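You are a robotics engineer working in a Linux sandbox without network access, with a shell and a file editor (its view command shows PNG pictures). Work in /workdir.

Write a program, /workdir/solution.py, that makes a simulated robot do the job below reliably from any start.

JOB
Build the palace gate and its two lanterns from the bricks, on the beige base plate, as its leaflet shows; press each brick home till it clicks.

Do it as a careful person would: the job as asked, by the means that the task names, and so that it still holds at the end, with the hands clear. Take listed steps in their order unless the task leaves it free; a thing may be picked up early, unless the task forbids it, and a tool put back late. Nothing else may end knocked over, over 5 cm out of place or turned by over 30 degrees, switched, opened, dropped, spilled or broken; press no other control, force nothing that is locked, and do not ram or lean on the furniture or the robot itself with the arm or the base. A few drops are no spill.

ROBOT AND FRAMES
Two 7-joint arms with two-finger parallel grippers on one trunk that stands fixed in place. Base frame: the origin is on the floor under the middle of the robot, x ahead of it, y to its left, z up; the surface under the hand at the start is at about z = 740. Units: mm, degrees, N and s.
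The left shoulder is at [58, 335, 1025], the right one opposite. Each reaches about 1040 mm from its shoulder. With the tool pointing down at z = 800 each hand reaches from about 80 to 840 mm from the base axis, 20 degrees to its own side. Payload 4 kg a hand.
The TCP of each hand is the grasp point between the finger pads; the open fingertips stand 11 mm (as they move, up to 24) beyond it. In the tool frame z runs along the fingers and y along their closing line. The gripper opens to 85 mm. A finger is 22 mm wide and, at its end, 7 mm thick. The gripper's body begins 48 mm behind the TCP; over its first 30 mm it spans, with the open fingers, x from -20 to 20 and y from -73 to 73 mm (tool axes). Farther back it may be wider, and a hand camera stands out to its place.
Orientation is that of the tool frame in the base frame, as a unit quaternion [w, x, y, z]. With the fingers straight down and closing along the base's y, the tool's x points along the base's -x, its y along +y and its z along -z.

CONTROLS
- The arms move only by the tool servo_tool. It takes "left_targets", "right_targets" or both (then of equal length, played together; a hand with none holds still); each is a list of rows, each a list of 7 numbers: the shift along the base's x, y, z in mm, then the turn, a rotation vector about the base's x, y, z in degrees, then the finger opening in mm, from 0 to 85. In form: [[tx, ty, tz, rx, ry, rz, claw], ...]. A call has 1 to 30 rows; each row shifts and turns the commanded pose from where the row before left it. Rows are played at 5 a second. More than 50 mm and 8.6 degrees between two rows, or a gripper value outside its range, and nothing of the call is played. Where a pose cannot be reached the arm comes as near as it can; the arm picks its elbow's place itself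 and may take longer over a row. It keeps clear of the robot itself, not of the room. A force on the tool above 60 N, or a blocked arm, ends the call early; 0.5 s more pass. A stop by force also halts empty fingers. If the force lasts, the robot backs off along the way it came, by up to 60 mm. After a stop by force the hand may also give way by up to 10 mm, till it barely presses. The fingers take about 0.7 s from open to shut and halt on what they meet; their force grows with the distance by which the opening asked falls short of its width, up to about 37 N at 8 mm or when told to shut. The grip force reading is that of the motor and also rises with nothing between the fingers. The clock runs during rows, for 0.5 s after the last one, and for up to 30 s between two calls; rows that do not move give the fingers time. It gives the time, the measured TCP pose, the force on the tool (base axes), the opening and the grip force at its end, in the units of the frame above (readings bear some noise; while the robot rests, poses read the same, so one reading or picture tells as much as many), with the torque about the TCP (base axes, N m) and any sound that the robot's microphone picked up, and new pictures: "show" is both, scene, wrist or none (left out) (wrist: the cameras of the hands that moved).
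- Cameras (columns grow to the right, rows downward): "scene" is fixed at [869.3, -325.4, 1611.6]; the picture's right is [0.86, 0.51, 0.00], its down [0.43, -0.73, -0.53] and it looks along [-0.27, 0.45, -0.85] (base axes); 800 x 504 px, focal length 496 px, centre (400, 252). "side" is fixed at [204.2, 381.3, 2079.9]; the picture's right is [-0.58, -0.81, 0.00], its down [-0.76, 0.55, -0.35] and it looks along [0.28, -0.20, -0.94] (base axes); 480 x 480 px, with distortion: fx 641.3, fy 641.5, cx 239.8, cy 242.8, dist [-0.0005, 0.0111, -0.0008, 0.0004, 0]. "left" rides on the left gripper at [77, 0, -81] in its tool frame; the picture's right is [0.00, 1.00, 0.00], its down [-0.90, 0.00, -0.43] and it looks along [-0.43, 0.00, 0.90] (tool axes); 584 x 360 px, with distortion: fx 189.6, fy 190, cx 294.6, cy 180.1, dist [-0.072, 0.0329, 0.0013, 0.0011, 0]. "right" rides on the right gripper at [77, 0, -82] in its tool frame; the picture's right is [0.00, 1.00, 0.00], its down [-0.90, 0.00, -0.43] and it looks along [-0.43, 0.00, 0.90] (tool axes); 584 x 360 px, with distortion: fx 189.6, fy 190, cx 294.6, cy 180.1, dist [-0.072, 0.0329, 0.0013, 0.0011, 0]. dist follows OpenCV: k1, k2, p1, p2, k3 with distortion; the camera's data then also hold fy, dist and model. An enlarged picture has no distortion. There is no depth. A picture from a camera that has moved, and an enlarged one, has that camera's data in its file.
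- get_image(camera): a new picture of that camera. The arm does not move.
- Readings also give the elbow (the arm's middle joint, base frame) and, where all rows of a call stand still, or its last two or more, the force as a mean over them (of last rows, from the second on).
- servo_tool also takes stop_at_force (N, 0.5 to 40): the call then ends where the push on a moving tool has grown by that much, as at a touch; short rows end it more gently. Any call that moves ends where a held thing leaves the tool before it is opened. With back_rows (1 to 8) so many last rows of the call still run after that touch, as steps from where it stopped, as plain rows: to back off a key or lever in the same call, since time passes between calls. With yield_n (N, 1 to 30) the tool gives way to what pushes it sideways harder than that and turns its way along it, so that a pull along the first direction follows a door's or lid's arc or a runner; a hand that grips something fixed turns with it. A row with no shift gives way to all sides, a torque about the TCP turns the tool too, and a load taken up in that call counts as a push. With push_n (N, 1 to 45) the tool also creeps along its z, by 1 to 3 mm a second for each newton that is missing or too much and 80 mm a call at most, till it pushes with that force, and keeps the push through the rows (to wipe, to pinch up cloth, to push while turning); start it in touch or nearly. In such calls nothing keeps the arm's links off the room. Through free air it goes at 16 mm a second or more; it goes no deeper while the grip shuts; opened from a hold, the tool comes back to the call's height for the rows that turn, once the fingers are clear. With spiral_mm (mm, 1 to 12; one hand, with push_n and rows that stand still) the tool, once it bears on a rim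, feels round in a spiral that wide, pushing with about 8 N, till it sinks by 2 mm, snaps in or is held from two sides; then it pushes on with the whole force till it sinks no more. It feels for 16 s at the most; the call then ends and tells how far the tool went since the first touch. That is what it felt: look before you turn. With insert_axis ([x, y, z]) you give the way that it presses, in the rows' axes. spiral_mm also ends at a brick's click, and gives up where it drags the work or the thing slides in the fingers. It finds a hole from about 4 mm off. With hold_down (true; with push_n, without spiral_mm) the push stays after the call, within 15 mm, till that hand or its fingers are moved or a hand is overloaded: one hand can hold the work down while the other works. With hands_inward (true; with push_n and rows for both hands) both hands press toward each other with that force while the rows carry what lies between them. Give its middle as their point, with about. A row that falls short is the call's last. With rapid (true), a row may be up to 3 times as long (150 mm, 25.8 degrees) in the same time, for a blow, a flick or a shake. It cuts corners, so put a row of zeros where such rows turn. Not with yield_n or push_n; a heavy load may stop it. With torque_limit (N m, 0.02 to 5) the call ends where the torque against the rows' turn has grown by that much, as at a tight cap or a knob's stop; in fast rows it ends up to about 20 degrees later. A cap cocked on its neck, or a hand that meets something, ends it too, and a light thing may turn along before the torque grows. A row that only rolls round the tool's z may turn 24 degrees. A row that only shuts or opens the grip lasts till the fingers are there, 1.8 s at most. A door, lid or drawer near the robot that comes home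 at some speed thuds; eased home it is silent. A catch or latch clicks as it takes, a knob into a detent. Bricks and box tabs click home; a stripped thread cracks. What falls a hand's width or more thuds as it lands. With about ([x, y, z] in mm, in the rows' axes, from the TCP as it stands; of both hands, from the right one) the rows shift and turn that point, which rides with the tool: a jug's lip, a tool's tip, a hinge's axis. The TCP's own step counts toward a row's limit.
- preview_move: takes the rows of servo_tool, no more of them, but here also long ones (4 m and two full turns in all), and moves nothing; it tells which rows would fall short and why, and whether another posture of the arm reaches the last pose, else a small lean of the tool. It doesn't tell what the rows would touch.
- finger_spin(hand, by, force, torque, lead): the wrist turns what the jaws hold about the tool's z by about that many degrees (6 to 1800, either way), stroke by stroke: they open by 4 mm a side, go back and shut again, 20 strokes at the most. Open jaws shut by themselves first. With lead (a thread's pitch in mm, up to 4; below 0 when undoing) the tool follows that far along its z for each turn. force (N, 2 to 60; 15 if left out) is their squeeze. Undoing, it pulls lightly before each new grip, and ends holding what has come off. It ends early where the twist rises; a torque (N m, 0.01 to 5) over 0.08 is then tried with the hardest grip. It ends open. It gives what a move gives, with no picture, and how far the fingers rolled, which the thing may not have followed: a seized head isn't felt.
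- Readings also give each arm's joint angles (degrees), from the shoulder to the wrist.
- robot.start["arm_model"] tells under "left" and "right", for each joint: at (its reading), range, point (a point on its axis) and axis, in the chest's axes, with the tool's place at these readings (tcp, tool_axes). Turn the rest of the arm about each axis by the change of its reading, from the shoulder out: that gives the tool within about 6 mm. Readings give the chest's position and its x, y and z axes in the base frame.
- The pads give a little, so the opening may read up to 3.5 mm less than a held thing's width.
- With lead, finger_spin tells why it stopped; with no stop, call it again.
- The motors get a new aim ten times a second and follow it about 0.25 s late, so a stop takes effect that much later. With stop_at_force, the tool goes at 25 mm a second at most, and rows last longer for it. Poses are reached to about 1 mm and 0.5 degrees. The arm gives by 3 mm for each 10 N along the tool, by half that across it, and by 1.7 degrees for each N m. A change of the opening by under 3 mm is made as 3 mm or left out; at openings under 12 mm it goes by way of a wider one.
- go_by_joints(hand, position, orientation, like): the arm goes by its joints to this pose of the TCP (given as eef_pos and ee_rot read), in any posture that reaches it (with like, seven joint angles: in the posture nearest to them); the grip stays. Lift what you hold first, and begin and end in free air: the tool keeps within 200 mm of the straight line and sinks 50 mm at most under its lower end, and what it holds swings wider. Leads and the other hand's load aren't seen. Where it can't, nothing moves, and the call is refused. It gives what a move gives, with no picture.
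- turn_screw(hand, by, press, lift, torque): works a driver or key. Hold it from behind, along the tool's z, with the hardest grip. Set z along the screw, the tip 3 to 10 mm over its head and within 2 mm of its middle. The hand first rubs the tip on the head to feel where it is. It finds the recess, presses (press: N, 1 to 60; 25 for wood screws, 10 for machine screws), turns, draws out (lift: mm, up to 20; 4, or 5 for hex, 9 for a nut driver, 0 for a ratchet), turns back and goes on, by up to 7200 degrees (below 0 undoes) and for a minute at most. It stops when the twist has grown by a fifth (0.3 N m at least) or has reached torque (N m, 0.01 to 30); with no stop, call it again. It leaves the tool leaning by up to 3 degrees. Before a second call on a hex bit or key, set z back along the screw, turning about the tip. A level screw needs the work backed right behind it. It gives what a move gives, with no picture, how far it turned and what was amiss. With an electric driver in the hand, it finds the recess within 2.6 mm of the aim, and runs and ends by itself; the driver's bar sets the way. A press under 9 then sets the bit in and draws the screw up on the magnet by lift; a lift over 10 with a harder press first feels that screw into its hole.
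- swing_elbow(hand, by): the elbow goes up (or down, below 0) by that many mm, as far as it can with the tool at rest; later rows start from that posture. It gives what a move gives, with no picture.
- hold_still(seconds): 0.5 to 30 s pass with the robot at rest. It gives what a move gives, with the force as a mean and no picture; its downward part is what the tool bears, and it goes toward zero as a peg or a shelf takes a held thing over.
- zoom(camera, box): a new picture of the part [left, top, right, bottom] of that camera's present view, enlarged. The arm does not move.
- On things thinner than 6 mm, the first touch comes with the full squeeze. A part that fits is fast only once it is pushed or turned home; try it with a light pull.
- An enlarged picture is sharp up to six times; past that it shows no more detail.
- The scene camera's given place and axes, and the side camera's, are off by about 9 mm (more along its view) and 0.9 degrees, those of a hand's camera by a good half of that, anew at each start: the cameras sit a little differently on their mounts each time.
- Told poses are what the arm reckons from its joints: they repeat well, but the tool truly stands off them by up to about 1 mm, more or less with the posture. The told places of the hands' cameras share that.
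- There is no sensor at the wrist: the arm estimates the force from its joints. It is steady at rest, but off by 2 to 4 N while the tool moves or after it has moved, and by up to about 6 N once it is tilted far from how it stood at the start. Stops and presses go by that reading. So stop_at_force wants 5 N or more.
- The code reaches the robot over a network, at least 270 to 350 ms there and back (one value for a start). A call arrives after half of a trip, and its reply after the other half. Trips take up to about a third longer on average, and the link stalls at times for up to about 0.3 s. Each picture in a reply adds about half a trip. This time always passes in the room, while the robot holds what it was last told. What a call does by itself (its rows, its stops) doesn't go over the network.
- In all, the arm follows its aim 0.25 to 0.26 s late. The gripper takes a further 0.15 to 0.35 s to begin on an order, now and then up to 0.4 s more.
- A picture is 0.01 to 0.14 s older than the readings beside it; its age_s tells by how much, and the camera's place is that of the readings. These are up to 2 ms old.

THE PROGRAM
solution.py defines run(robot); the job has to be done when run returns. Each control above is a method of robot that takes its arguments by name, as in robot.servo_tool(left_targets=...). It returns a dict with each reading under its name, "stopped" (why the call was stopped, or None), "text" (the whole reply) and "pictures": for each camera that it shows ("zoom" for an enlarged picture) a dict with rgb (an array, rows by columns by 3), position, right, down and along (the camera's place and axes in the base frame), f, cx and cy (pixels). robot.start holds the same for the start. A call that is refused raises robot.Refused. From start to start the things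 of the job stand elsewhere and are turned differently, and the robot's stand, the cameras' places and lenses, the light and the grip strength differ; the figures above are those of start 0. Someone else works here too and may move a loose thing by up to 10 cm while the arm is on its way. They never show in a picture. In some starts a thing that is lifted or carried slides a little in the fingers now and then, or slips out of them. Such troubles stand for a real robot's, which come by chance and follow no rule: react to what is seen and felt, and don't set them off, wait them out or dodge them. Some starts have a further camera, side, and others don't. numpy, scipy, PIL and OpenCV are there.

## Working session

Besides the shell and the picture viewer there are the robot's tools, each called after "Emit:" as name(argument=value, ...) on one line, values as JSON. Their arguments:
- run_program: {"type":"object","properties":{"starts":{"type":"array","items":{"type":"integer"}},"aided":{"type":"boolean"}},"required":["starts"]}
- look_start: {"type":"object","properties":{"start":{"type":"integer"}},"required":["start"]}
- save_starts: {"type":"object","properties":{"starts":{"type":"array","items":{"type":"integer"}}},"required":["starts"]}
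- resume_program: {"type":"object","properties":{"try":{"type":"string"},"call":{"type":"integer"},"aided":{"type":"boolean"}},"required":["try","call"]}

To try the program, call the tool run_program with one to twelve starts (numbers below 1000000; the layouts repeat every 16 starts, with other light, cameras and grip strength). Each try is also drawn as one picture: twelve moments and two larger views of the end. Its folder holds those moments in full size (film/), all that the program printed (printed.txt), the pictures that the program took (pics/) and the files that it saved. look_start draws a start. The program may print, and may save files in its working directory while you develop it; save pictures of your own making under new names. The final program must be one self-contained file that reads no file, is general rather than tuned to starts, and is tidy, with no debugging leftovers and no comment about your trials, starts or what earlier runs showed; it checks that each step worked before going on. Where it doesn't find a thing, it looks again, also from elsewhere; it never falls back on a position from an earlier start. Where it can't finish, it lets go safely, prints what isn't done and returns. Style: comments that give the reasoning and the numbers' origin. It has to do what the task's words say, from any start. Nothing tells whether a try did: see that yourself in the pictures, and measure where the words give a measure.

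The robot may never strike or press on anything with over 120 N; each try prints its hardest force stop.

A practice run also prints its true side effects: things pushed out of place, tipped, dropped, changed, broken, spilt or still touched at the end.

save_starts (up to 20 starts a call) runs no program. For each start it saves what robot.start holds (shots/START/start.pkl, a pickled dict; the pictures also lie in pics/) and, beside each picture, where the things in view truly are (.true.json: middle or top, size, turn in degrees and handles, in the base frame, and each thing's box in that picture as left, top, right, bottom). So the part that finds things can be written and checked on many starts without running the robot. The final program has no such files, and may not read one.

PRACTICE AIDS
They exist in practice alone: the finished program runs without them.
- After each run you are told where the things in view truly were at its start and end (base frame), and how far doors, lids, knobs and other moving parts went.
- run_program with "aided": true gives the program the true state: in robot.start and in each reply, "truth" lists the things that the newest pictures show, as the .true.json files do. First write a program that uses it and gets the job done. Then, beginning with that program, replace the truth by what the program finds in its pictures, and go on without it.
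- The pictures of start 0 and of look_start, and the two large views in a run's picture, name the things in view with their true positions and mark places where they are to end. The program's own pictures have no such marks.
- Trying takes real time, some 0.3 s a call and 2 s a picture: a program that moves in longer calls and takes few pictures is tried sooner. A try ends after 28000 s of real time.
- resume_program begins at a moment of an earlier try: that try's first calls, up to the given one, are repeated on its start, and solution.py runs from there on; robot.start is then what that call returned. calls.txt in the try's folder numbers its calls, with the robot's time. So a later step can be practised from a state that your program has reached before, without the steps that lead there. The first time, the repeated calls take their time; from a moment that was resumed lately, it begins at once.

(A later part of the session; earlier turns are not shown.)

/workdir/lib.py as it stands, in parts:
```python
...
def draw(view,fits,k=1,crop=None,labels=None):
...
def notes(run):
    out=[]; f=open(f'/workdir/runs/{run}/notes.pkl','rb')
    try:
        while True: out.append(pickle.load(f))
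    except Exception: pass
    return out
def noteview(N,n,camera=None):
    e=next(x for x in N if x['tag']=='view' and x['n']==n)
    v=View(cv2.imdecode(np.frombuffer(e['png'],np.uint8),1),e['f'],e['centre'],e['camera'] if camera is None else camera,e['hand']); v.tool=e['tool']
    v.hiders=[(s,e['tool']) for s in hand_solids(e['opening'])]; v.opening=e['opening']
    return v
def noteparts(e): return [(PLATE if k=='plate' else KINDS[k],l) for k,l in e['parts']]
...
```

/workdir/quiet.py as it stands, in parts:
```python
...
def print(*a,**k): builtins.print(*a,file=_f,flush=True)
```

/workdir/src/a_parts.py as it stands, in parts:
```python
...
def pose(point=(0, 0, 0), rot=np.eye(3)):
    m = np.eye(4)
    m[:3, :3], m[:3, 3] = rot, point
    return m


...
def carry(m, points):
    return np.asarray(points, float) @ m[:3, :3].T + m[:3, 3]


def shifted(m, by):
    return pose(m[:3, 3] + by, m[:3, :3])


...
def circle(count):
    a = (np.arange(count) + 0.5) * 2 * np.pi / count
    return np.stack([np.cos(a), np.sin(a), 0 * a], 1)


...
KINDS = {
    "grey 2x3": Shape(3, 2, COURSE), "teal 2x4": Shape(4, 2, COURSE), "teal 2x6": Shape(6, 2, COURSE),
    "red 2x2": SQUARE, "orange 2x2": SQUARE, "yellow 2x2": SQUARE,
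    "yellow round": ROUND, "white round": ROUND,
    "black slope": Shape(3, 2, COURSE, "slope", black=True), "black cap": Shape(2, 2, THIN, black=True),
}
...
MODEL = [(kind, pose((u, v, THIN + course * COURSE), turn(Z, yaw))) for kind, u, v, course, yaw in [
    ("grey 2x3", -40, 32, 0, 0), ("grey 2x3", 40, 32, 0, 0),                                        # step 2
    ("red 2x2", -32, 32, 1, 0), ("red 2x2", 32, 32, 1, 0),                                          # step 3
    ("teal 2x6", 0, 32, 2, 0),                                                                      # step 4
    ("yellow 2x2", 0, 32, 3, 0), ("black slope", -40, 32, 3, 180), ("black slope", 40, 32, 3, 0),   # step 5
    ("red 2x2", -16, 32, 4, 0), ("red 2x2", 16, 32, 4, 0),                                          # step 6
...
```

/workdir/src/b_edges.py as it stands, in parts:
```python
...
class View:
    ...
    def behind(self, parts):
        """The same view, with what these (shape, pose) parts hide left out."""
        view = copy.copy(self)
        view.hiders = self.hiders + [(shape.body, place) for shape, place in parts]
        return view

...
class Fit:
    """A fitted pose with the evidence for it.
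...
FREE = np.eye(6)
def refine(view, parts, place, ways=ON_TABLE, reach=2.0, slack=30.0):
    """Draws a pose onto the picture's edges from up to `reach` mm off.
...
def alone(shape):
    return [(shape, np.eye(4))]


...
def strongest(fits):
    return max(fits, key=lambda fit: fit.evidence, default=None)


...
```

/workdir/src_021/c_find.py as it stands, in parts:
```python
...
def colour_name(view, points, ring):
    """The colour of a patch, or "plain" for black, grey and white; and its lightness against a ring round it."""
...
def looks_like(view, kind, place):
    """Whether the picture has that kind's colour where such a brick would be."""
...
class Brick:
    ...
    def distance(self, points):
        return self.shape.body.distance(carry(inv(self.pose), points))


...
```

```bash
cd /workdir && cat src/b_edges.py
```

```text
# ------------------------------------------------------------------ fitting shapes to pictures

class View:
    """An undistorted picture and its camera's pose (x right, y down, z along the view)."""

    def __init__(self, rgb, f, centre, camera, hand):
        self.rgb, self.f, self.centre, self.camera, self.hand = rgb, f, np.asarray(centre, float), camera, hand
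        self.size = np.array(rgb.shape[1::-1])
        self.hiders = []    # (solid, pose) of what may stand in front of the parts
        # The square root lifts the faint edges of the black bricks to the level of the others.
        tone = cv2.GaussianBlur(np.sqrt(rgb.astype(np.float32) + 4), (0, 0), 0.7)
        gx, gy = (cv2.Sobel(tone, cv2.CV_32F, *d, scale=1 / 8) for d in ((1, 0), (0, 1)))
        # Most of a picture is bare table, so a low quantile of the gradient is its grain.
        grain = np.quantile(np.sqrt(np.mean(gx[::3, ::3] ** 2 + gy[::3, ::3] ** 2, 2)), 0.3)
        self.slopes = gx, gy, max(0.06, 4.5 * grain)    # along columns, along rows, and what counts as an edge

    def behind(self, parts):
        """The same view, with what these (shape, pose) parts hide left out."""
        view = copy.copy(self)
        view.hiders = self.hiders + [(shape.body, place) for shape, place in parts]
        return view

    @property
    def eye(self):
        return self.camera[:3, 3]

    def project(self, points):
        local = (points - self.eye) @ self.camera[:3, :3]
        return local[..., :2] / np.maximum(local[..., 2:], 1.0) * self.f + self.centre

    def on_level(self, pixels, z):
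        """Where the pixels' rays meet the level z."""
        pixels = (np.asarray(pixels, float) - self.centre) / self.f
        rays = pixels @ self.camera[:3, :2].T + self.camera[:3, 2]
        return self.eye + rays * ((z - self.eye[2]) / np.minimum(rays[..., 2], -0.05))[..., None]

    def scale(self, point):
        """Pixels per mm at a point."""
        return self.f / max((point - self.eye) @ self.camera[:3, 2], 1.0)

    def shows(self, points, margin=2):
        pixels = self.project(points)
        shown = np.all((pixels >= margin) & (pixels <= self.size - 1 - margin), 1)
        for solid, place in self.hiders:
            back = inv(place)
            shown[shown] = ~solid.hides(carry(back, points[shown]), carry(back, self.eye))
        return shown

    def sample(self, image, pixels):
        pixels = pixels.astype(np.float32)
        return cv2.remap(image, pixels[..., 0], pixels[..., 1], cv2.INTER_LINEAR,
                         borderMode=cv2.BORDER_REPLICATE)


def edge_points(view, parts, place, hide=True):
    """The visible edge points of (shape, pose) parts that move together, and their normals in the picture."""
    points, tangents, rims = [], [], []
    for shape, local in parts:
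        m = place @ local
        eye = carry(inv(m), view.eye)
        seen = shape.seen_from(eye)
        points.append(carry(m, shape.points[seen]))
        tangents.append(shape.tangents[seen] @ m[:3, :3].T)
        rims.append(shape.light_rim[seen] & (unit(eye - shape.middle)[2] > 0.3))
    points, tangents, rims = map(np.concatenate, (points, tangents, rims))
    share = 1.0
    if hide:
        keep = view.shows(points)
        share = keep.sum() / max(len(keep), 1)
        for shape, local in parts if len(parts) > 1 else ():
            back = inv(place @ local)
            keep[keep] = ~shape.body.hides(carry(back, points[keep]), carry(back, view.eye))
        points, tangents, rims = points[keep], tangents[keep], rims[keep]
    run = unit(view.project(points + tangents * 0.1) - view.project(points))
    return points, run[:, ::-1] * (1, -1), rims, share


def nearest_edges(view, pixels, normals, rims, reach):
    """For each pixel: how far along its normal the likeliest edge lies, and how clear it is (0 to 1)."""
    steps = np.arange(-np.ceil(2 * reach) - 2, np.ceil(2 * reach) + 2.1) / 2
    line = pixels[:, None] + normals[:, None] * steps[:, None]
    gx, gy, level = view.slopes
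    gx, gy = view.sample(gx, line), view.sample(gy, line)
    nx, ny = normals[:, 0, None, None], normals[:, 1, None, None]
    across = gx * nx + gy * ny
    across[rims] = np.maximum(across[rims], 0)
    across = np.sqrt(np.mean(across ** 2, 2))
    along = np.sqrt(np.mean((gx * ny - gy * nx) ** 2, 2))
    before, here, after = across[:, :-4], across[:, 2:-2], across[:, 4:]
    peak = (here >= across[:, 1:-3]) & (here > across[:, 3:-1])
    clear = np.maximum(here - along[:, 2:-2], 0) ** 2
    clear = peak * clear / (clear + level ** 2)
    row = np.arange(len(pixels))
    best = np.argmax(clear * np.exp(-(steps[2:-2] / reach) ** 2), 1)
    a, b, c = before[row, best], here[row, best], after[row, best]
    fine = np.clip(0.5 * (c - a) / np.maximum(2 * b - a - c, 1e-6), -0.5, 0.5)
    return steps[2:-2][best] + fine, clear[row, best]


class Fit:
    """A fitted pose with the evidence for it.

    `share` is the part of its edges that the picture could show, and `match` the part of those that
    it does show. Clutter alone gives a match of up to about 0.35; a true fit has 0.5 (black) to 0.9.
    """

    def __init__(self, view, parts, place):
        self.view, self.pose = view, place
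        self.points, self.normals, self.rims, self.share = edge_points(view, parts, place)
        self.match = self.evidence = 0.0
        if len(self.points) < 12:
            return
        pixels = view.project(self.points)
        near = max(0.9, 0.35 * view.scale(place[:3, 3]))
        offsets, clear = nearest_edges(view, pixels, self.normals, self.rims, 2 * near)
        self.weights = clear * np.exp(-(offsets / near) ** 2)
        self.pixels = pixels + self.normals * offsets[:, None]  #DBG
        self.match = self.weights.mean()
        # Points that find no edge count against a shape, so that neither a part of
        # a larger brick nor a larger brick round a small one comes out best.
        self.evidence = np.sum(self.weights - 0.35)


# Ways in which a pose may move in a fit: (shift, turn) in the base frame.
ON_TABLE = np.eye(6)[[0, 1, 5]]
FREE = np.eye(6)


def refine(view, parts, place, ways=ON_TABLE, reach=2.0, slack=30.0):
    """Draws a pose onto the picture's edges from up to `reach` mm off.

    `slack` is how far each way is expected to go (mm, degrees); it holds the pose
    where the picture says little.
    """
    pixel_reach = reach * view.scale(place[:3, 3])
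    hold = np.diag(1 / np.broadcast_to(slack, len(ways)) ** 2)
    gone = np.zeros(len(ways))
    for step in range(8):
        near = max(pixel_reach * 0.7 ** step, 1.2)
        if step in (0, 3):
            points, normals, rims, _ = edge_points(view, parts, place)
            local = carry(inv(place), points)
        if len(local) < 12:
            break
        points = carry(place, local)
        pixels = view.project(points)
        offsets, clear = nearest_edges(view, pixels, normals, rims, near)
        moves = ways[:, None, :3] + np.cross(np.radians(ways[:, None, 3:]), points - place[:3, 3])
        rates = np.sum((view.project(points + 0.01 * moves) - pixels) * normals, 2).T / 0.01
        change = np.zeros(len(ways))
        for _ in range(3):
            weights = clear / (1 + ((offsets - rates @ change) / (0.4 * near)) ** 2) ** 2
            change = np.linalg.solve((rates.T * weights) @ rates + hold,
                                     (rates.T * weights) @ offsets - hold @ gone)
        gone += change
        twist = change @ ways
        place = pose(place[:3, 3] + twist[:3], turn(twist[3:]) @ place[:3, :3])
    return Fit(view, parts, place)


def alone(shape):
    return [(shape, np.eye(4))]


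def scan(view, parts, guesses, radius, keep=3, hide=False):
    """Slides each guessed pose up to `radius` mm across the picture; gives the likeliest level poses."""
    gx, gy, level = view.slopes
    scale = view.scale(guesses[0][:3, 3])
    shrink = min(1.0, 1.1 / scale)      # a pixel per mm is enough here
    reach = int(np.ceil(radius * scale * shrink))
    models = []
    for guess in guesses:
        points, normals, _, _ = edge_points(view, parts, guess, hide)
        stride = 1 + len(points) // 400
        models.append((view.project(points[::stride]), normals[::stride]))
    every = np.vstack([m[0] for m in models])
    if not len(every):
        return []
    corner = np.maximum(every.min(0), -view.size) - (reach + 2) / shrink
    extent = np.minimum(every.max(0), 2 * view.size) - corner + (reach + 3) / shrink
    x0, y0 = np.floor(corner).astype(int)
    width, height = np.ceil(extent).astype(int)
    cut = np.float32([[1, 0, -x0], [0, 1, -y0]])
    gx, gy = (cv2.warpAffine(g, cut, (width, height), flags=cv2.INTER_NEAREST) for g in (gx, gy))
    xx, xy, yy = (gx * gx).mean(2), (gx * gy).mean(2), (gy * gy).mean(2)
    maps = []
    for a in np.arange(8) * np.pi / 8:
        lead = np.maximum((xx - yy) * np.float32(np.cos(2 * a)) + xy * np.float32(2 * np.sin(2 * a)), 0)
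        lead = lead ** 3 / ((xx + yy) ** 2 + 1e-9)
        lead = cv2.GaussianBlur(lead / (lead + np.float32(2 * level ** 2)), (0, 0), 0.6 / shrink)
        maps.append(cv2.resize(lead, None, fx=shrink, fy=shrink, interpolation=cv2.INTER_AREA))
    windows = np.lib.stride_tricks.sliding_window_view(np.array(maps), (2 * reach + 1,) * 2, (1, 2))
    found = []
    for guess, (pixels, normals) in zip(guesses, models):
        if len(pixels) < 12:
            continue
        at = np.round((pixels - (x0, y0) + 0.5) * shrink - 0.5).astype(int) - reach
        at = np.clip(at, 0, np.array(windows.shape[2:0:-1]) - 1)
        bins = np.round(np.arctan2(normals[:, 1], normals[:, 0]) * 8 / np.pi).astype(int) % 8
        score = np.zeros(windows.shape[3:], np.float32)
        for k in range(0, len(bins), 50):
            score += windows[bins[k:k + 50], at[k:k + 50, 1], at[k:k + 50, 0]].sum(0)
        score /= len(bins)
        middle = view.on_level(pixels.mean(0), carry(guess, parts[0][0].middle * 2)[2])
        for _ in range(keep):
            row, column = np.unravel_index(score.argmax(), score.shape)
            slide = (np.array([column, row]) - reach) / shrink
            found.append((score[row, column],
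                          shifted(guess, view.on_level(pixels.mean(0) + slide, middle[2]) - middle)))
            score[max(row - 3, 0):row + 4, max(column - 3, 0):column + 4] = 0
    found.sort(key=lambda item: -item[0])
    best = []
    for _, place in found:
        if all(norm(place[:3, 3] - b[:3, 3]) > 3 or norm(rotvec(place[:3, :3] @ b[:3, :3].T)) > 12 for b in best):
            best.append(place)
            if len(best) == keep:
                break
    return best


def spun(place, angles, pivot=(0, 0, 0)):
    """The pose turned about the vertical through one of its points, by each angle."""
    centre = carry(place, pivot)
    return [pose(centre) @ flat(0, 0, 0, a) @ pose(-centre) @ place for a in angles]


def strongest(fits):
    return max(fits, key=lambda fit: fit.evidence, default=None)


def locate(view, parts, guesses, radius, keep=3, ways=ON_TABLE):
    """The best fit near the guesses, or None."""
    best = strongest(refine(view, parts, p, ways) for p in scan(view, parts, guesses, radius, keep))
    if best and 0.28 < best.match < 0.65:
        # Between two guesses a fit can catch on the wrong edges: try finer steps round it.
        again = scan(view, parts, spun(best.pose, range(-6, 7, 2), parts[0][0].middle), 4, 2)
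        best = strongest([best] + [refine(view, parts, p, ways, 1.2) for p in again])
    return best


def stitch(pictures):
    """One picture, focal length and centre from enlargements taken from one place."""
    f = max(p["f"] for p in pictures)
    if len(pictures) == 1:
        return pictures[0]["rgb"], f, (pictures[0]["cx"], pictures[0]["cy"])
    spans = np.array([(np.array([(0, 0), np.array(p["rgb"].shape[1::-1]) - 1]) - (p["cx"], p["cy"])) * f / p["f"]
                      for p in pictures])
    centre = -np.floor(spans[:, 0].min(0))
    size = tuple(np.ceil(spans[:, 1].max(0) + centre).astype(int))
    total, weight = np.zeros((*size[::-1], 3), np.float32), np.zeros(size[::-1], np.float32)
    for p, span in sorted(zip(pictures, spans), key=lambda item: norm(item[1].mean(0))):
        k = f / p["f"]
        move = np.float32([[k, 0, span[0, 0] + centre[0]], [0, k, span[0, 1] + centre[1]]])
        rows, columns = (np.minimum(np.arange(n), np.arange(n)[::-1]) for n in p["rgb"].shape[:2])
        feather = cv2.warpAffine(np.float32(np.outer(rows, columns)), move, size)
        tile = cv2.warpAffine(np.float32(p["rgb"]), move, size, flags=cv2.INTER_CUBIC,
                              borderMode=cv2.BORDER_REPLICATE)
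        # Each enlargement has its own exposure: match it where it overlaps the others.
        both = (feather > 100) & (weight > 100)
        if both.any():
            tile *= np.median((total[both][::7] / weight[both][::7, None] + 1) / (tile[both][::7] + 1), 0)
        total += tile * feather[..., None]
        weight += feather
    return np.clip(total / np.maximum(weight, 1e-3)[..., None], 0, None), f, centre
```

```bash
cd /workdir && cat src/f_hand.py; cat lib.py; cat mk.py
```

```text
# ------------------------------------------------------------------ moving and looking

class Setback(Exception):
    """A step did not work; the job looks round `point`, if there is one, and plans anew."""

    def __init__(self, what, point=None):
        super().__init__(what)
        self.point = point


class Hand:
    """One arm's readings, moves and camera."""

    def __init__(self, robot, name):
        self.robot, self.name = robot, name
        start = robot.start
        joints = start["arm_model"][name]["point"]
        self.arm = Arm(name, np.array(start["chest position"]) + (*joints[0][:2], joints[1][2]))
        # Drawn in and high in front of its shoulder, where the other arm has no business.
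        self.rest_pose = pose((self.arm.shoulder[0] + 360, self.arm.shoulder[1], TABLE + 270), turn(Z, 180) @ DOWN)
        self.lens = start["pictures"][name]
        self.mount = np.eye(4)      # how the camera sits off its told pose
        self.gains = np.ones(3)     # and what takes its colour cast out
        self.clicks = 0             # joints heard to click home, less those heard to pop open again
        self.read(start)
        self.aim = self.tool        # where the commanded pose puts the tool in free air
        self.asked = min(self.opening, 85.0)
        self.held = None            # the brick in the fingers,
        self.grip = None            # the grip that was meant for it,
        self.in_tool = None         # and its measured pose in the tool frame
        self.parked = False

    def read(self, reply):
        w, *xyz = reply[self.name + "_ee_rot"]
        self.tool = pose(reply[self.name + "_eef_pos"], Rotation.from_quat([*xyz, w]).as_matrix())
        self.opening, self.squeeze = reply[self.name + "_opening"], reply[self.name + "_grip_force"]
        self.swivel = self.arm.swivel(self.tool, np.array(reply[self.name + "_elbow"]))
        self.stopped = reply["stopped"]
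        heard = str(reply.get("heard", ""))
        self.clicks += heard.count("click") - heard.count("pop")
        self.force = np.array(reply.get(self.name + "_mean force", reply[self.name + "_force"]), float)  #DBG
        log("   ", self.name[0], reply["time"], self.tool[:3, 3], "F", self.force, "T", reply[self.name + "_ft_torque"], "op", self.opening, reply[self.name + "_grip_force"], "sw %.0f" % self.swivel, {k: v for k, v in reply.items() if not k.startswith(("left", "right", "chest", "text", "pictures", "truth", "time", "arm_model")) and v} or "")  #DBG

    def load(self):
        """The held brick as a list of (shape, pose)."""
        return [(self.held.shape, self.tool @ self.in_tool)] if self.held else []

    def balls(self):
        balls = hand_balls(self.opening)
        return np.vstack([balls, brick_balls(self.held.shape, self.in_tool)]) if self.held else balls

    def check_load(self):
        if self.held and self.opening < self.grip.width - 5:
            brick, self.held = self.held, None
            raise Setback(f"the {brick.kind} slipped out", carry(self.tool @ self.in_tool, brick.shape.middle))

    # -------------------------------------------------------------- moves

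    def rows(self, rows, touching=False, **options):
        """Plays rows and keeps track of the commanded pose, from which the next rows will count."""
        rows = [[float(value) for value in row] for row in rows]
        try:
            self.read(self.robot.servo_tool(**{self.name + "_targets": rows}, **options))
        except self.robot.Refused as refusal:
            raise Setback(f"the {self.name} arm refused a move ({refusal})") from None
        for row in rows:
            self.aim = pose(self.aim[:3, 3] + row[:3], turn(row[3:6]) @ self.aim[:3, :3])
        # Each move ends about 0.3 mm off its aim at random, so a reading only draws the aim part of the way.
        miss = (self.tool - self.aim)[:3, 3]
        if self.stopped or not touching:
            share = 1.0 if self.stopped or norm(miss) > 2 else 0.3
            self.aim = pose(self.aim[:3, 3] + share * miss,
                            turn(rotvec(self.tool[:3, :3] @ self.aim[:3, :3].T), share) @ self.aim[:3, :3])
        self.check_load()

    def nudge(self, shift, spin=(0, 0, 0), pace=15.0, **options):
        """Shifts and turns the commanded pose, by `pace` mm and 4 degrees a row at most."""
        shift, spin = np.array(shift, float), np.array(spin, float)
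        count = int(np.clip(np.ceil(max(norm(shift) / pace, norm(spin) / 4)), 1, 30))
        self.parked = False
        self.rows([[*(shift / count), *(spin / count), self.asked]] * count, **options)

    def move(self, tool, **options):
        """A short straight move through free air."""
        self.nudge((tool - self.aim)[:3, 3], rotvec(tool[:3, :3] @ self.aim[:3, :3].T), **options)

    def through(self, aims):
        """Takes the commanded pose through these poses, one a row, while the tool may be held back by a touch."""
        steps = [[*(b - a)[:3, 3], *rotvec(b[:3, :3] @ a[:3, :3].T), self.asked]
                 for a, b in zip([self.aim, *aims], aims)]
        self.rows(steps + [[0] * 6 + [self.asked]] * 2, touching=True)

    def leaning(self, tool, push):
        """The aim that makes the tool, held at this pose, push straight down with so many newtons."""
        shift, spin = self.arm.give(tool, self.swivel, Z * push)
        bent = max(1 - 3.5 / push, 0)       # friction in the joints bears the first 3.5 N
        return pose(tool[:3, 3] - shift * (bent, bent, 1), turn(-spin, bent) @ tool[:3, :3])

    def push_down(self, limit):
        """Pushes straight down, harder in steps of 6 N, till a brick clicks; then eases off."""
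        top, clicks = self.tool[2, 3], self.clicks
        for push in np.linspace(12, limit, max(int((limit - 12) / 6 + 1.5), 2)):
            aim = self.leaning(self.tool, push)
            self.through([pose((aim[:3, 3] + self.aim[:3, 3]) / 2, aim[:3, :3]), aim])
            log("   P %.0f" % push, "%.1f" % (top - self.tool[2, 3]), self.force, self.clicks - clicks)  #DBG
            # A held brick that has not begun to sink at 22 N stands on the tops of the studs.
            if self.clicks > clicks or self.stopped or (self.held and push > 22 and top - self.tool[2, 3] < 0.3):
                break
        self.through([self.leaning(self.tool, 2)])

    def follow(self, stops, splits=2):
        """Goes through a route's stops by the joints, which also settles where the elbow is."""
        self.parked = False
        for tool, swivel in stops:
            joints = self.arm.joints(tool, swivel)
            x, y, z, w = Rotation.from_matrix(tool[:3, :3]).as_quat()
            try:
                self.read(self.robot.go_by_joints(
                    hand=self.name, position=tool[:3, 3].tolist(), orientation=[float(v) for v in (w, x, y, z)],
                    like=np.clip(joints, -174, 174).tolist()))
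            except self.robot.Refused as refusal:
                log("REFUSED", refusal)  #DBG
                if not splits:
                    raise Setback(f"the {self.name} arm refused a move ({refusal})") from None
                middle = self.arm.places((self.arm.joints(self.tool, self.swivel) + joints) / 2)[2][0]
                self.follow([(middle, (self.swivel + swivel) / 2), (tool, swivel)], splits - 1)
            self.aim = self.tool
            self.check_load()
            if self.stopped or norm(self.tool[:3, 3] - tool[:3, 3]) > 6:
                raise Setback(f"the {self.name} arm stopped on its way ({self.stopped})", self.tool[:3, 3])

    def back_off(self):
        """Lifts a low hand out from among the bricks."""
        if self.tool[2, 3] < TABLE + 210:
            self.move(within_reach(self.arm, shifted(self.tool, Z * 30)))

    # -------------------------------------------------------------- the fingers

    def set_opening(self, opening):
        if abs(opening - self.asked) >= 3:
            self.asked = opening
            self.rows([[0] * 6 + [opening]])

    def grasp(self, brick, grip):
        self.set_opening(0)
        if not grip.width - 4 < self.opening < grip.opening - 9:
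            self.set_opening(grip.opening)
            raise Setback(f"the fingers did not close on the {brick.kind}", brick.middle)
        off = (inv(self.tool) @ brick.pose - inv(grip.tool))[:3, 3]
        if self.opening < grip.width + 3:       # the pads lie on its faces, not on two corners
            grip = grip.holding(grip.squaring @ grip.in_tool)
        self.held, self.grip, self.in_tool = brick, grip, shifted(grip.in_tool, off * (1, 0, 1))

    def let_go(self, opening):
        self.held = None
        self.set_opening(opening)

    def set_down_here(self):
        """Lowers what is held till it touches something, and lets go."""
        brick, opening = self.held, self.grip.opening
        self.held = None
        drop = carry(self.tool @ self.in_tool, brick.shape.hull)[:, 2].min() - TABLE
        self.nudge(-Z * (drop + 3), stop_at_force=6)
        self.set_opening(opening)
        self.back_off()

    # -------------------------------------------------------------- the camera

    def look(self, boxes):
        """One view from enlargements of parts [left, top, right, bottom] of the camera's picture."""
        pictures = [self.robot.zoom(camera=self.name, box=[float(v) for v in part])["pictures"]["zoom"]
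                    for part in boxes]
        axes = np.stack([pictures[0][key] for key in ("right", "down", "along")], 1)
        told = pose(pictures[0]["position"], Rotation.from_matrix(axes).as_matrix())
        rgb, f, centre = stitch(pictures)
        view = View(np.float32(rgb * self.gains), f, centre, told @ self.mount, self.name)
        view.hiders = [(solid, self.tool) for solid in hand_solids(self.opening)]
        keep_view(view, self.tool, self.opening)  #DBG
        return view

    def look_at(self, points, most=5.0, least=1.25):
        """A view of the points, enlarged between `least` and `most` times."""
        lens = self.lens
        size = np.array(lens["rgb"].shape[1::-1], float)
        local = carry(inv(self.tool @ CAMERA @ self.mount), points)
        rays = local[:, :2] / np.maximum(local[:, 2:], 10)
        spread = np.minimum(np.sum(rays ** 2, 1), 2.5)[:, None]
        rays *= 1 + lens["dist"][0] * spread + lens["dist"][1] * spread ** 2
        pixels = np.clip(rays * lens["f"] + (lens["cx"], lens["cy"]), 0, size)
        half = size / 2 * np.clip(((np.ptp(pixels, axis=0) + 6) / size).max(), 1 / most, 1 / least)
        middle = np.clip((pixels.min(0) + pixels.max(0)) / 2, half, size - half)
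        return self.look([[*(middle - half), *(middle + half)]])

    def look_wide(self):
        """The table from under the camera out to the fingers, sharp enough to show studs from 340 mm."""
        return self.look([[u, v, u + 216, v + 133] for v in (0, 88) for u in (40, 186, 332)])

    def balance_colours(self, view):
        """Takes the camera's cast out of this wide view, which is mostly bare table, and out of all later ones."""
        gains = TABLE_TINT / np.median((view.rgb[::5, ::5] + 1) / (view.rgb[::5, ::5, 1:2] + 1), (0, 1))
        self.gains, view.rgb = self.gains * gains, np.float32(view.rgb * gains)

    def measure_held(self):
        """Measures where the brick sits in the fingers; False if it is not seen there."""
        (shape, place), = self.load()
        view, parts = self.look_at(carry(place, shape.hull * 1.15), most=4.0), alone(shape)
        # The pads let it slide and pitch between them, and a round brick roll too.
        ways = np.kron(np.eye(2), self.tool[:3, :3].T)
        slack = (3, 2, 3, 0.3, 3, 3 if shape.form == "round" else 0.5)
        middle = carry(place, shape.middle)
        guesses = [pose(middle + self.tool[:3, 2] * deeper, turn(self.tool[:3, 1], pitch)) @ pose(-middle) @ place
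                   for deeper in (-4, 0, 4) for pitch in (-8, -4, 0, 4, 8)]
        fit = strongest(refine(view, parts, refine(view, parts, guess, ways, 2.0, slack).pose, ways, 0.7, slack)
                        for guess in [place] + scan(view, parts, guesses, 9, 3, True))
        if len(shape.studs) > 4:
            fit = best_row(view, parts, fit, ways[[0, 2, 4]])
        log("held %.2f" % fit.match, (inv(self.tool) @ fit.pose)[:3, 3], "d", (inv(self.tool) @ fit.pose - self.in_tool)[:3, 3], rotvec((inv(self.tool) @ fit.pose)[:3, :3] @ self.in_tool[:3, :3].T))  #DBG
        note("held", view, parts, fit)  #DBG
        if fit.match < 0.38:
            self.rows([[0] * 6 + [self.asked]], touching=True)     # a new reading tells whether it has dropped
            return False
        self.in_tool = inv(self.tool) @ fit.pose
        return True
import glob,pickle,time
def log(*a): pass
def note(*a,**k): pass
def keep_view(*a): pass
for _f in sorted(glob.glob('/workdir/src/[a-y]_*.py')): exec(compile(open(_f).read(),_f,'exec'))
def campose(p): 
    R=np.stack([p['right'],p['down'],p['along']],1); u,_,vt=np.linalg.svd(R); return pose(p['position'],u@vt)
def toolpose(st,h):
    q=st[h+'_ee_rot']; return pose(st[h+'_eef_pos'],Rotation.from_quat([*q[1:],q[0]]).as_matrix())
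def mkview(es):
    rgb,f,c=stitch([e['pic'] for e in es]); e=es[0]
    return View(rgb,f,c,campose(e['pic']),e['cam'])
def load(s):
    L=pickle.load(open(f'/workdir/data/s{s}.pkl','rb'))
    sv=[mkview([e for e in L[1:] if e['tag']==t]) for t in ('survey377','survey137','survey-277','survey-37')]
    cal=[mkview([e]) for e in L[1:] if e['tag']=='cal']
    return L[0]['truth'],sv,cal
def draw(view,fits,k=1,crop=None,labels=None):
    im=cv2.resize(np.clip(view.rgb,0,255).astype(np.uint8)[:,:,::-1],None,fx=k,fy=k,interpolation=cv2.INTER_CUBIC)
    for i,f in enumerate(fits):
        if len(f.points)<12: continue
        px=(view.project(f.points)+.5)*k-.5
        for p,w in zip(px,f.weights): cv2.circle(im,tuple(int(round(v*8)) for v in p),6 if k>1 else 3,(0,255,0) if w>.4 else (255,0,255),-1,cv2.LINE_AA,3)
        if labels: cv2.putText(im,labels[i],(int(px[:,0].min()),int(px[:,1].min())-3),0,.45,(255,255,0),1,cv2.LINE_AA)
    if crop is not None: im=im[crop[1]*k:crop[3]*k,crop[0]*k:crop[2]*k]
    return im

def notes(run):
    out=[]; f=open(f'/workdir/runs/{run}/notes.pkl','rb')
    try:
        while True: out.append(pickle.load(f))
    except Exception: pass
    return out
def noteview(N,n,camera=None):
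    e=next(x for x in N if x['tag']=='view' and x['n']==n)
    v=View(cv2.imdecode(np.frombuffer(e['png'],np.uint8),1),e['f'],e['centre'],e['camera'] if camera is None else camera,e['hand']); v.tool=e['tool']
    v.hiders=[(s,e['tool']) for s in hand_solids(e['opening'])]; v.opening=e['opening']
    return v
def noteparts(e): return [(PLATE if k=='plate' else KINDS[k],l) for k,l in e['parts']]
np.set_printoptions(precision=2,suppress=True,linewidth=180,legacy='1.25')
import sys,glob
# mk.py final | mk.py dbg [extra.py ...]
src=''.join(open(f).read() for f in sorted(glob.glob('/workdir/src/*.py')))
if sys.argv[1]=='final': src=''.join(l for l in src.splitlines(True) if '#DBG' not in l)
else: src=open('/workdir/dbg.py').read()+src+''.join(open(f).read() for f in sys.argv[2:])
open('/workdir/solution.py','w').write(src); compile(src,'solution.py','exec'); print(len(src.splitlines()),'lines')
```

```bash
cd /workdir && cat dbg.py; ls runs | tail -30; cat > /tmp/ins.py <<'EOF'
from lib import *
import sys
rows=[]
for run in sys.argv[1:]:
    N=notes(run)
    prev=None
    for e in N:
        if e['tag']=='seat': prev=e
        if e['tag']=='inspect' and prev is not None:
            built=len(prev['parts'])-1
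            kind,local=MODEL[built]
            plate=prev['pose']
            view=noteview(N,e['view'],e.get('camera'))
            asm=noteparts(prev)
            view=view.behind([(s,plate@at) for s,at in asm[1:]])
            seat=plate@local; parts=alone(KINDS[kind])
            a=strongest(refine(view, parts, shifted(seat, Z * gap), FREE[[2]], 1.0) for gap in (0, 2, 4))
            b=strongest(refine(view, parts, shifted(seat, Z * gap), FREE[:3], 1.5,(1,1,3)) for gap in (0, 2, 4))
            print(run,built,kind,'z: %.2f %.2f'%(a.match,a.pose[2,3]-seat[2,3]),' xyz: %.2f'%b.match,(b.pose-seat)[:3,3])
EOF
./py - <<'EOF'
from lib import *
N=notes('021_start219')
for e in N:
    if e['tag'] in('inspect','seat'):
        print({k:(v if not hasattr(v,'shape') and k!='parts' else '..') for k,v in e.items()}); 
        break
EOF
```

```text
import builtins,pickle,re,time as _time
import numpy as np
_f=open('log.txt','w'); _n=open('notes.pkl','wb'); _views=[0]
np.set_printoptions(precision=2,suppress=True,linewidth=200,legacy='1.25')
def log(*a): builtins.print(*[('%.2f'%x if isinstance(x,float) else x) for x in a],file=_f,flush=True)
def keep_view(view,tool,opening):
    view.serial=_views[0]; _views[0]+=1
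    png=cv2.imencode('.png',np.clip(view.rgb,0,255).astype(np.uint8),[cv2.IMWRITE_PNG_COMPRESSION,1])[1].tobytes()
    pickle.dump(dict(tag='view',n=view.serial,png=png,f=view.f,centre=view.centre,camera=view.camera,hand=view.hand,tool=tool,opening=opening),_n); _n.flush()
    log('    view',view.serial)
def note(tag,view,parts,fit,**k):
    names={id(s):k for k,s in KINDS.items()}; names[id(PLATE)]='plate'
    pickle.dump(dict(tag=tag,n=view.serial,camera=view.camera,parts=[(names[id(s)],l) for s,l in parts],pose=fit.pose if fit else None,match=fit.match if fit else 0,**k),_n); _n.flush()
018_start109
018_start110
018_start111
018_start96
018_start98
018_start99
019_start13
019_start14
020_start0
020_start1
020_start11
020_start12
020_start15
020_start2
020_start3
020_start5
020_start7
020_start9
021_start208
021_start209
021_start210
021_start211
021_start212
021_start213
021_start214
021_start215
021_start216
021_start217
021_start218
021_start219
{'tag': 'seat', 'n': 15, 'camera': '..', 'parts': '..', 'pose': '..', 'match': '..'}
```

```bash
cd /workdir && cat > /tmp/ins.py <<'EOF'
from lib import *
import sys
rows=[]
for run in sys.argv[1:]:
    N=notes(run)
    prev=None
    for e in N:
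        if e['tag']=='seat': prev=e
        if e['tag']=='inspect' and prev is not None:
            built=len(prev['parts'])-1
            kind,local=MODEL[built]
            plate=prev['pose']
            view=noteview(N,e['n'],e.get('camera'))
            asm=noteparts(prev)
            view=view.behind([(s,plate@at) for s,at in asm[1:]])
            seat=plate@local; parts=alone(KINDS[kind])
            a=strongest(refine(view, parts, shifted(seat, Z * gap), FREE[[2]], 1.0) for gap in (0, 2, 4))
            b=strongest(refine(view, parts, shifted(seat, Z * gap), FREE[:3], 1.5,(1,1,3)) for gap in (0, 2, 4))
            # whole assembly including this brick refit, then z only
            asm2=asm+[(KINDS[kind],local)]
            v0=noteview(N,e['n'],e.get('camera'))
            c=refine(v0,asm2,plate,FREE,1.0)
            seat2=c.pose@local
            d=strongest(refine(v0.behind([(s,c.pose@at) for s,at in asm[1:]]), parts, shifted(seat2, Z * gap), FREE[[2]], 1.0) for gap in (0, 2, 4))
            rows.append((run,built,kind,a.match,a.pose[2,3]-seat[2,3],b.match,*(b.pose-seat)[:3,3],d.match,d.pose[2,3]-seat2[2,3],prev['match'],looks_like(view,kind,b.pose)))
pickle.dump(rows,open('/tmp/ins.pkl','wb'))
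import collections
for i in range(20):
    R=np.array([r[3:] for r in rows if r[1]==i],float)
    if len(R): print(i,MODEL[i][0].ljust(12),len(R),'z: m min %.2f gap %.1f..%.1f'%(R[:,0].min(),R[:,1].min(),R[:,1].max()),'| xyz m min %.2f xy max %.1f gap %.1f..%.1f'%(R[:,2].min(),np.hypot(R[:,3],R[:,4]).max(),R[:,5].min(),R[:,5].max()),'| all m %.2f gap %.1f..%.1f'%(R[:,6].min(),R[:,7].min(),R[:,7].max()),'plate %.2f'%R[:,8].min(),'like',R[:,9].min())
EOF
time ./py /tmp/ins.py $(cd runs; ls -d 021_*)
```

```text
0 grey 2x3     15 z: m min 0.49 gap -0.1..0.6 | xyz m min 0.52 xy max 0.4 gap 0.0..0.5 | all m 0.51 gap -0.1..0.4 plate 0.73 like 1.0
1 grey 2x3     12 z: m min 0.53 gap -0.1..0.4 | xyz m min 0.54 xy max 0.4 gap -0.2..0.6 | all m 0.53 gap -0.1..0.3 plate 0.73 like 1.0
2 red 2x2      13 z: m min 0.49 gap -0.2..1.1 | xyz m min 0.60 xy max 0.6 gap -0.7..-0.0 | all m 0.49 gap -0.1..1.1 plate 0.71 like 1.0
3 red 2x2      12 z: m min 0.60 gap -0.1..0.4 | xyz m min 0.61 xy max 0.4 gap -0.5..0.1 | all m 0.61 gap -0.1..0.3 plate 0.70 like 1.0
4 teal 2x6     16 z: m min 0.49 gap -0.1..3.4 | xyz m min 0.60 xy max 0.4 gap -0.4..3.1 | all m 0.59 gap -0.1..3.5 plate 0.71 like 1.0
5 yellow 2x2   12 z: m min 0.69 gap -0.1..0.5 | xyz m min 0.69 xy max 0.2 gap -0.3..0.6 | all m 0.70 gap -0.1..0.4 plate 0.77 like 1.0
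6 black slope  13 z: m min 0.60 gap -0.4..0.6 | xyz m min 0.68 xy max 0.6 gap -0.5..0.3 | all m 0.63 gap -0.2..0.6 plate 0.75 like 1.0
7 black slope  14 z: m min 0.63 gap -0.3..0.6 | xyz m min 0.66 xy max 0.8 gap -0.7..0.4 | all m 0.64 gap -0.3..0.6 plate 0.71 like 1.0
8 red 2x2      13 z: m min 0.65 gap -0.1..0.7 | xyz m min 0.67 xy max 0.4 gap -0.3..0.4 | all m 0.67 gap -0.1..0.2 plate 0.72 like 1.0
9 red 2x2      12 z: m min 0.63 gap -0.4..0.5 | xyz m min 0.67 xy max 0.6 gap -0.5..0.3 | all m 0.63 gap -0.1..0.4 plate 0.74 like 1.0
10 teal 2x4     16 z: m min 0.19 gap -0.5..3.6 | xyz m min 0.71 xy max 1.1 gap -0.3..3.1 | all m 0.40 gap -0.2..3.6 plate 0.77 like 1.0
11 black slope  14 z: m min 0.65 gap -0.2..1.5 | xyz m min 0.73 xy max 0.6 gap -0.7..0.6 | all m 0.71 gap -0.1..1.0 plate 0.77 like 1.0
12 black slope  14 z: m min 0.27 gap -0.8..2.8 | xyz m min 0.75 xy max 0.6 gap -0.6..0.5 | all m 0.71 gap -0.4..0.3 plate 0.74 like 1.0
13 yellow round 13 z: m min 0.19 gap -0.8..0.4 | xyz m min 0.59 xy max 1.0 gap -0.3..1.3 | all m 0.54 gap -0.2..0.4 plate 0.74 like 1.0
14 white round  12 z: m min 0.61 gap -0.4..0.2 | xyz m min 0.61 xy max 0.4 gap -0.3..0.5 | all m 0.61 gap -0.4..0.1 plate 0.69 like 1.0
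15 white round  12 z: m min 0.64 gap -0.5..0.2 | xyz m min 0.66 xy max 0.2 gap -0.4..0.3 | all m 0.65 gap -0.4..0.1 plate 0.65 like 1.0
16 orange 2x2   12 z: m min 0.60 gap -0.0..0.7 | xyz m min 0.66 xy max 0.6 gap -0.5..0.3 | all m 0.64 gap -0.0..0.3 plate 0.69 like 1.0
17 orange 2x2   12 z: m min 0.62 gap -0.3..0.4 | xyz m min 0.66 xy max 0.7 gap -0.8..0.1 | all m 0.66 gap -0.3..0.3 plate 0.69 like 1.0
18 black cap    13 z: m min 0.59 gap -0.3..0.3 | xyz m min 0.64 xy max 0.5 gap -0.8..1.0 | all m 0.58 gap -0.2..0.3 plate 0.67 like 0.0
19 black cap    12 z: m min 0.50 gap -0.4..0.5 | xyz m min 0.63 xy max 0.8 gap -1.3..0.5 | all m 0.51 gap -0.5..0.4 plate 0.63 like 1.0
real	0m35.171s
user	0m34.684s
sys	0m0.415s
```

```bash
cd /workdir && cat > /tmp/ins2.py <<'EOF'
from lib import *
import sys
rows=[];absent=[]
SL=[(0.07,0.07,3),(0.12,0.12,3),(0.25,0.25,3),(1,1,3)]
for run in sys.argv[1:]:
    N=notes(run)
    prev=None
    for e in N:
        if e['tag']=='seat': prev=e
        if e['tag']=='inspect' and prev is not None:
            built=len(prev['parts'])-1
            kind,local=MODEL[built]
            plate=prev['pose']
            v0=noteview(N,e['n'],e.get('camera'))
            asm=noteparts(prev)
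            view=v0.behind([(s,plate@at) for s,at in asm[1:]])
            seat=plate@local; parts=alone(KINDS[kind])
            r=[]
            for sl in SL:
                b=strongest(refine(view, parts, shifted(seat, Z * gap), FREE[:3], 1.5,sl) for gap in (0, 2, 4))
                r+=[b.match,(b.pose-seat)[2,3],looks_like(view,kind,b.pose)]
            if min(r[2::3])==0: print('unlike',run,e['n'],built,r)
            rows.append((run,built,kind,*r))
            if built<19:
                k2,l2=MODEL[built+1]
                view=view.behind([(KINDS[kind],seat)]); s2=plate@l2
                b=strongest(refine(view, alone(KINDS[k2]), shifted(s2, Z * gap), FREE[:3], 1.5,SL[2]) for gap in (0, 2, 4))
                absent.append((built+1,b.match,b.share,looks_like(view,k2,b.pose)))
for i in range(20):
    R=np.array([r[3:] for r in rows if r[1]==i],float)
    A=np.array([a[1:] for a in absent if a[0]==i] or [[0,0,0]],float)
    if len(R): print(i,MODEL[i][0].ljust(12),len(R),' | '.join('m %.2f gap %.1f..%.1f'%(R[:,k].min(),R[:,k+1].min(),R[:,k+1].max()) for k in range(0,12,3)),'|| absent max %.2f, alike max %.2f'%(A[:,0].max(),(A[:,0]*A[:,2]).max()))
EOF
time ./py /tmp/ins2.py $(cd runs; ls -d 021_*); grep -n "def looks_like" -A22 src/c_find.py
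```

```text
unlike 021_start215 161 18 [0.7551273097188688, -0.002852897378261332, False, 0.7485067059211717, 0.005008911323670873, False, 0.7410344895014036, -0.07188234744262445, False, 0.7369757835978348, -0.3650411074922886, False]
0 grey 2x3     15 m 0.50 gap -0.1..0.6 | m 0.51 gap -0.1..0.5 | m 0.52 gap 0.0..0.4 | m 0.52 gap 0.0..0.5 || absent max 0.00, alike max 0.00
1 grey 2x3     12 m 0.53 gap -0.1..0.4 | m 0.53 gap -0.0..0.4 | m 0.53 gap 0.0..0.5 | m 0.54 gap -0.2..0.6 || absent max 0.13, alike max 0.00
2 red 2x2      13 m 0.52 gap -0.2..1.0 | m 0.56 gap -0.2..0.9 | m 0.60 gap -0.3..0.6 | m 0.60 gap -0.7..-0.0 || absent max 0.52, alike max 0.00
3 red 2x2      12 m 0.61 gap -0.1..0.4 | m 0.61 gap -0.2..0.3 | m 0.61 gap -0.3..0.3 | m 0.61 gap -0.5..0.1 || absent max 0.28, alike max 0.00
4 teal 2x6     16 m 0.55 gap -0.2..3.3 | m 0.60 gap -0.3..3.2 | m 0.60 gap -0.4..3.1 | m 0.60 gap -0.4..3.1 || absent max 0.16, alike max 0.00
5 yellow 2x2   12 m 0.70 gap -0.1..0.5 | m 0.70 gap -0.1..0.6 | m 0.69 gap -0.1..0.6 | m 0.69 gap -0.3..0.6 || absent max 0.24, alike max 0.00
6 black slope  13 m 0.62 gap -0.4..0.7 | m 0.62 gap -0.3..0.7 | m 0.66 gap -0.4..0.4 | m 0.68 gap -0.5..0.3 || absent max 0.73, alike max 0.00
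7 black slope  14 m 0.64 gap -0.3..0.6 | m 0.65 gap -0.3..0.6 | m 0.65 gap -0.3..0.5 | m 0.66 gap -0.7..0.4 || absent max 0.59, alike max 0.00
8 red 2x2      13 m 0.66 gap -0.1..0.6 | m 0.67 gap -0.1..0.5 | m 0.67 gap -0.1..0.3 | m 0.67 gap -0.3..0.4 || absent max 0.33, alike max 0.00
9 red 2x2      12 m 0.63 gap -0.4..0.5 | m 0.63 gap -0.3..0.5 | m 0.63 gap -0.3..0.3 | m 0.67 gap -0.5..0.3 || absent max 0.70, alike max 0.00
10 teal 2x4     16 m 0.19 gap -0.5..3.5 | m 0.19 gap -0.5..3.4 | m 0.69 gap -0.3..3.3 | m 0.71 gap -0.3..3.1 || absent max 0.27, alike max 0.00
11 black slope  14 m 0.67 gap -0.2..1.1 | m 0.68 gap -0.2..1.1 | m 0.72 gap -0.2..0.9 | m 0.73 gap -0.7..0.6 || absent max 0.26, alike max 0.00
12 black slope  14 m 0.25 gap -0.7..3.0 | m 0.25 gap -0.6..0.9 | m 0.72 gap -0.3..0.9 | m 0.75 gap -0.6..0.5 || absent max 0.35, alike max 0.00
13 yellow round 13 m 0.20 gap -0.8..0.4 | m 0.20 gap -0.8..0.5 | m 0.33 gap -0.7..0.9 | m 0.59 gap -0.3..1.3 || absent max 0.23, alike max 0.00
14 white round  12 m 0.61 gap -0.4..0.2 | m 0.61 gap -0.3..0.3 | m 0.61 gap -0.3..0.3 | m 0.61 gap -0.3..0.5 || absent max 0.15, alike max 0.13
15 white round  12 m 0.65 gap -0.4..0.2 | m 0.65 gap -0.4..0.2 | m 0.65 gap -0.3..0.2 | m 0.66 gap -0.4..0.3 || absent max 0.17, alike max 0.00
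16 orange 2x2   12 m 0.65 gap -0.0..0.6 | m 0.65 gap -0.0..0.4 | m 0.66 gap -0.2..0.3 | m 0.66 gap -0.5..0.3 || absent max 0.26, alike max 0.00
17 orange 2x2   12 m 0.65 gap -0.3..0.4 | m 0.65 gap -0.3..0.3 | m 0.66 gap -0.3..0.2 | m 0.66 gap -0.8..0.1 || absent max 0.12, alike max 0.00
18 black cap    13 m 0.60 gap -0.3..0.4 | m 0.61 gap -0.3..0.4 | m 0.62 gap -0.4..0.6 | m 0.64 gap -0.8..1.0 || absent max 0.45, alike max 0.00
19 black cap    12 m 0.51 gap -0.4..0.5 | m 0.51 gap -0.5..0.5 | m 0.59 gap -0.7..0.5 | m 0.63 gap -1.3..0.5 || absent max 0.36, alike max 0.00
74:def looks_like(view, kind, place):
75-    """Whether the picture has that kind's colour where such a brick would be."""
76-    shape, colour = KINDS[kind], kind.split()[0]
77-    low, high = shape.body.corners.min(0) + 2, shape.body.corners.max(0) - 2
78-    points = np.mgrid[low[0]:high[0]:9j, low[1]:high[1]:7j, low[2]:high[2]:4j].reshape(3, -1).T
79-    ring = carry(place, shape.middle) + circle(40) * (shape.radius + 16)
80-    name, light = colour_name(view, carry(place, points[shape.body.distance(points) < -1.5]), ring)
81-    if colour in HUES:
82-        return name == colour
83-    # Glare and shade shift the lightness a lot; the shapes tell these three apart anyway.
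84-    low, high = {"black": (0, 1.0), "grey": (0.45, 1.35), "white": (0.85, 9)}[colour]
85-    hollow = (view.eye - place[:3, 3]) @ place[:3, 2] < 0      # its shaded inside is in view
86-    return name == "plain" and low * (0.5 if hollow else 1) < light < high
87-
88-
89-def best_row(view, parts, fit, ways=ON_TABLE):
90-    """Studs fit about as well when shifted by a row; the outlines decide."""
91-    for _ in range(4):
92-        steps = [pose((i * PITCH, j * PITCH, 0)) for i in (-1, 0, 1) for j in (-1, 0, 1) if i or j]
93-        other = max((Fit(view, parts, fit.pose @ step) for step in steps), key=lambda f: f.evidence)
94-        if other.evidence < 0.7 * fit.evidence:
95-            break
96-        other = refine(view, parts, other.pose, ways, 1.0)
real	0m31.861s
user	0m31.586s
sys	0m0.205s
```

```bash
cd /workdir && sed -n 1,73p src/c_find.py; cat > /tmp/un.py <<'EOF'
from lib import *
N=notes('021_start215')
e=[x for x in N if x['tag']=='inspect' and x['n']==161][0]
view=noteview(N,161,e['camera']); place=e['pose']; shape=KINDS['black cap']
low, high = shape.body.corners.min(0) + 2, shape.body.corners.max(0) - 2
points = np.mgrid[low[0]:high[0]:9j, low[1]:high[1]:7j, low[2]:high[2]:4j].reshape(3, -1).T
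ring = carry(place, shape.middle) + circle(40) * (shape.radius + 16)
print(colour_name(view, carry(place, points[shape.body.distance(points) < -1.5]), ring))
cv2.imwrite('v/t.png',draw(view,[Fit(view,alone(shape),place)],2))
EOF
./py /tmp/un.py
```

```text
# ------------------------------------------------------------------ finding things on the table

def peaks(view, image, least, weight=None):
    """Points at brick height where an image's mean over a brick's width is highest, the highest first."""
    shrink = 0.4 / view.scale(view.on_level(view.size / 2, TABLE))

    def smooth(values):
        return cv2.GaussianBlur(cv2.resize(values, None, fx=shrink, fy=shrink, interpolation=cv2.INTER_AREA),
                                (0, 0), 4.0)

    mean = smooth(image)
    if weight is not None:
        weight = smooth(weight)
        mean /= weight + 0.1 * weight.max() + 1e-9
    rows, columns = np.nonzero((mean >= cv2.dilate(mean, np.ones((9, 9)))) & (mean > least))
    order = np.argsort(-mean[rows, columns])
    spots = view.on_level((np.stack([columns, rows], 1)[order] + 0.5) / shrink, TABLE + COURSE * 0.7)
    return spots[view.shows(spots)]


def busy_spots(view, known=(), least=0.1):
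    """Points round which the picture is rich in sharp edges, other than those of known (shape, pose) parts."""
    gx, gy, level = view.slopes
    sharp = np.float32(np.mean(gx * gx + gy * gy, 2) > max(0.18, 1.4 * level) ** 2)
    for shape, place in known:
        outline = cv2.convexHull(np.int32(view.project(carry(place, shape.hull))))
        cv2.fillConvexPoly(sharp, outline, 0)
        cv2.polylines(sharp, [outline], True, 0, 9)
    return peaks(view, sharp, least)


def covered_spots(fit):
    """Points round which a fitted thing's edges are missing from the picture: something lies on it."""
    view = fit.view
    missing, expected = np.zeros((2, *view.size[::-1]), np.float32)
    if fit.match:
        cells = tuple(np.int32(view.project(fit.points)).T[::-1])
        np.add.at(missing, cells, 1 - fit.weights)
        np.add.at(expected, cells, 1)
    return peaks(view, missing, 0.45, expected)


def colours_at(view, points):
    """The picture's colours (0 to 255) at those of the points that it shows."""
    points = points[view.shows(points)]
    if not len(points):
        return np.zeros((0, 3))
    return view.sample(view.rgb, view.project(points)[None])[0].astype(float)


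def colour_name(view, points, ring):
    """The colour of a patch, or "plain" for black, grey and white; and its lightness against a ring round it."""
    inside, outside = colours_at(view, points), colours_at(view, ring)
    if min(len(inside), len(outside)) < 4:
        return None, 1.0
    light = np.median(inside.max(1)) / (np.median(outside.max(1)) + 1)
    # Gloss only pales a colour, so the more saturated half tells the hue.
    depth = np.ptp(inside, axis=1) / (inside.max(1) + 12)
    deep = depth >= np.median(depth)
    if np.median(depth[deep]) < 0.25:
        return "plain", light
    hue = cv2.cvtColor(np.float32(inside[deep].mean(0))[None, None], cv2.COLOR_RGB2HSV)[0, 0, 0]
    name, middle = min(HUES.items(), key=lambda item: abs(wrap(hue - item[1])))
    return (name if abs(wrap(hue - middle)) < 25 else None), light


def disc(radius, step=2.0):
    points = np.mgrid[-radius:radius + 0.1:step, -radius:radius + 0.1:step, 0:1].reshape(3, -1).T
    return points[norm(points) <= radius]


('plain', 1.0662983425414365)
```

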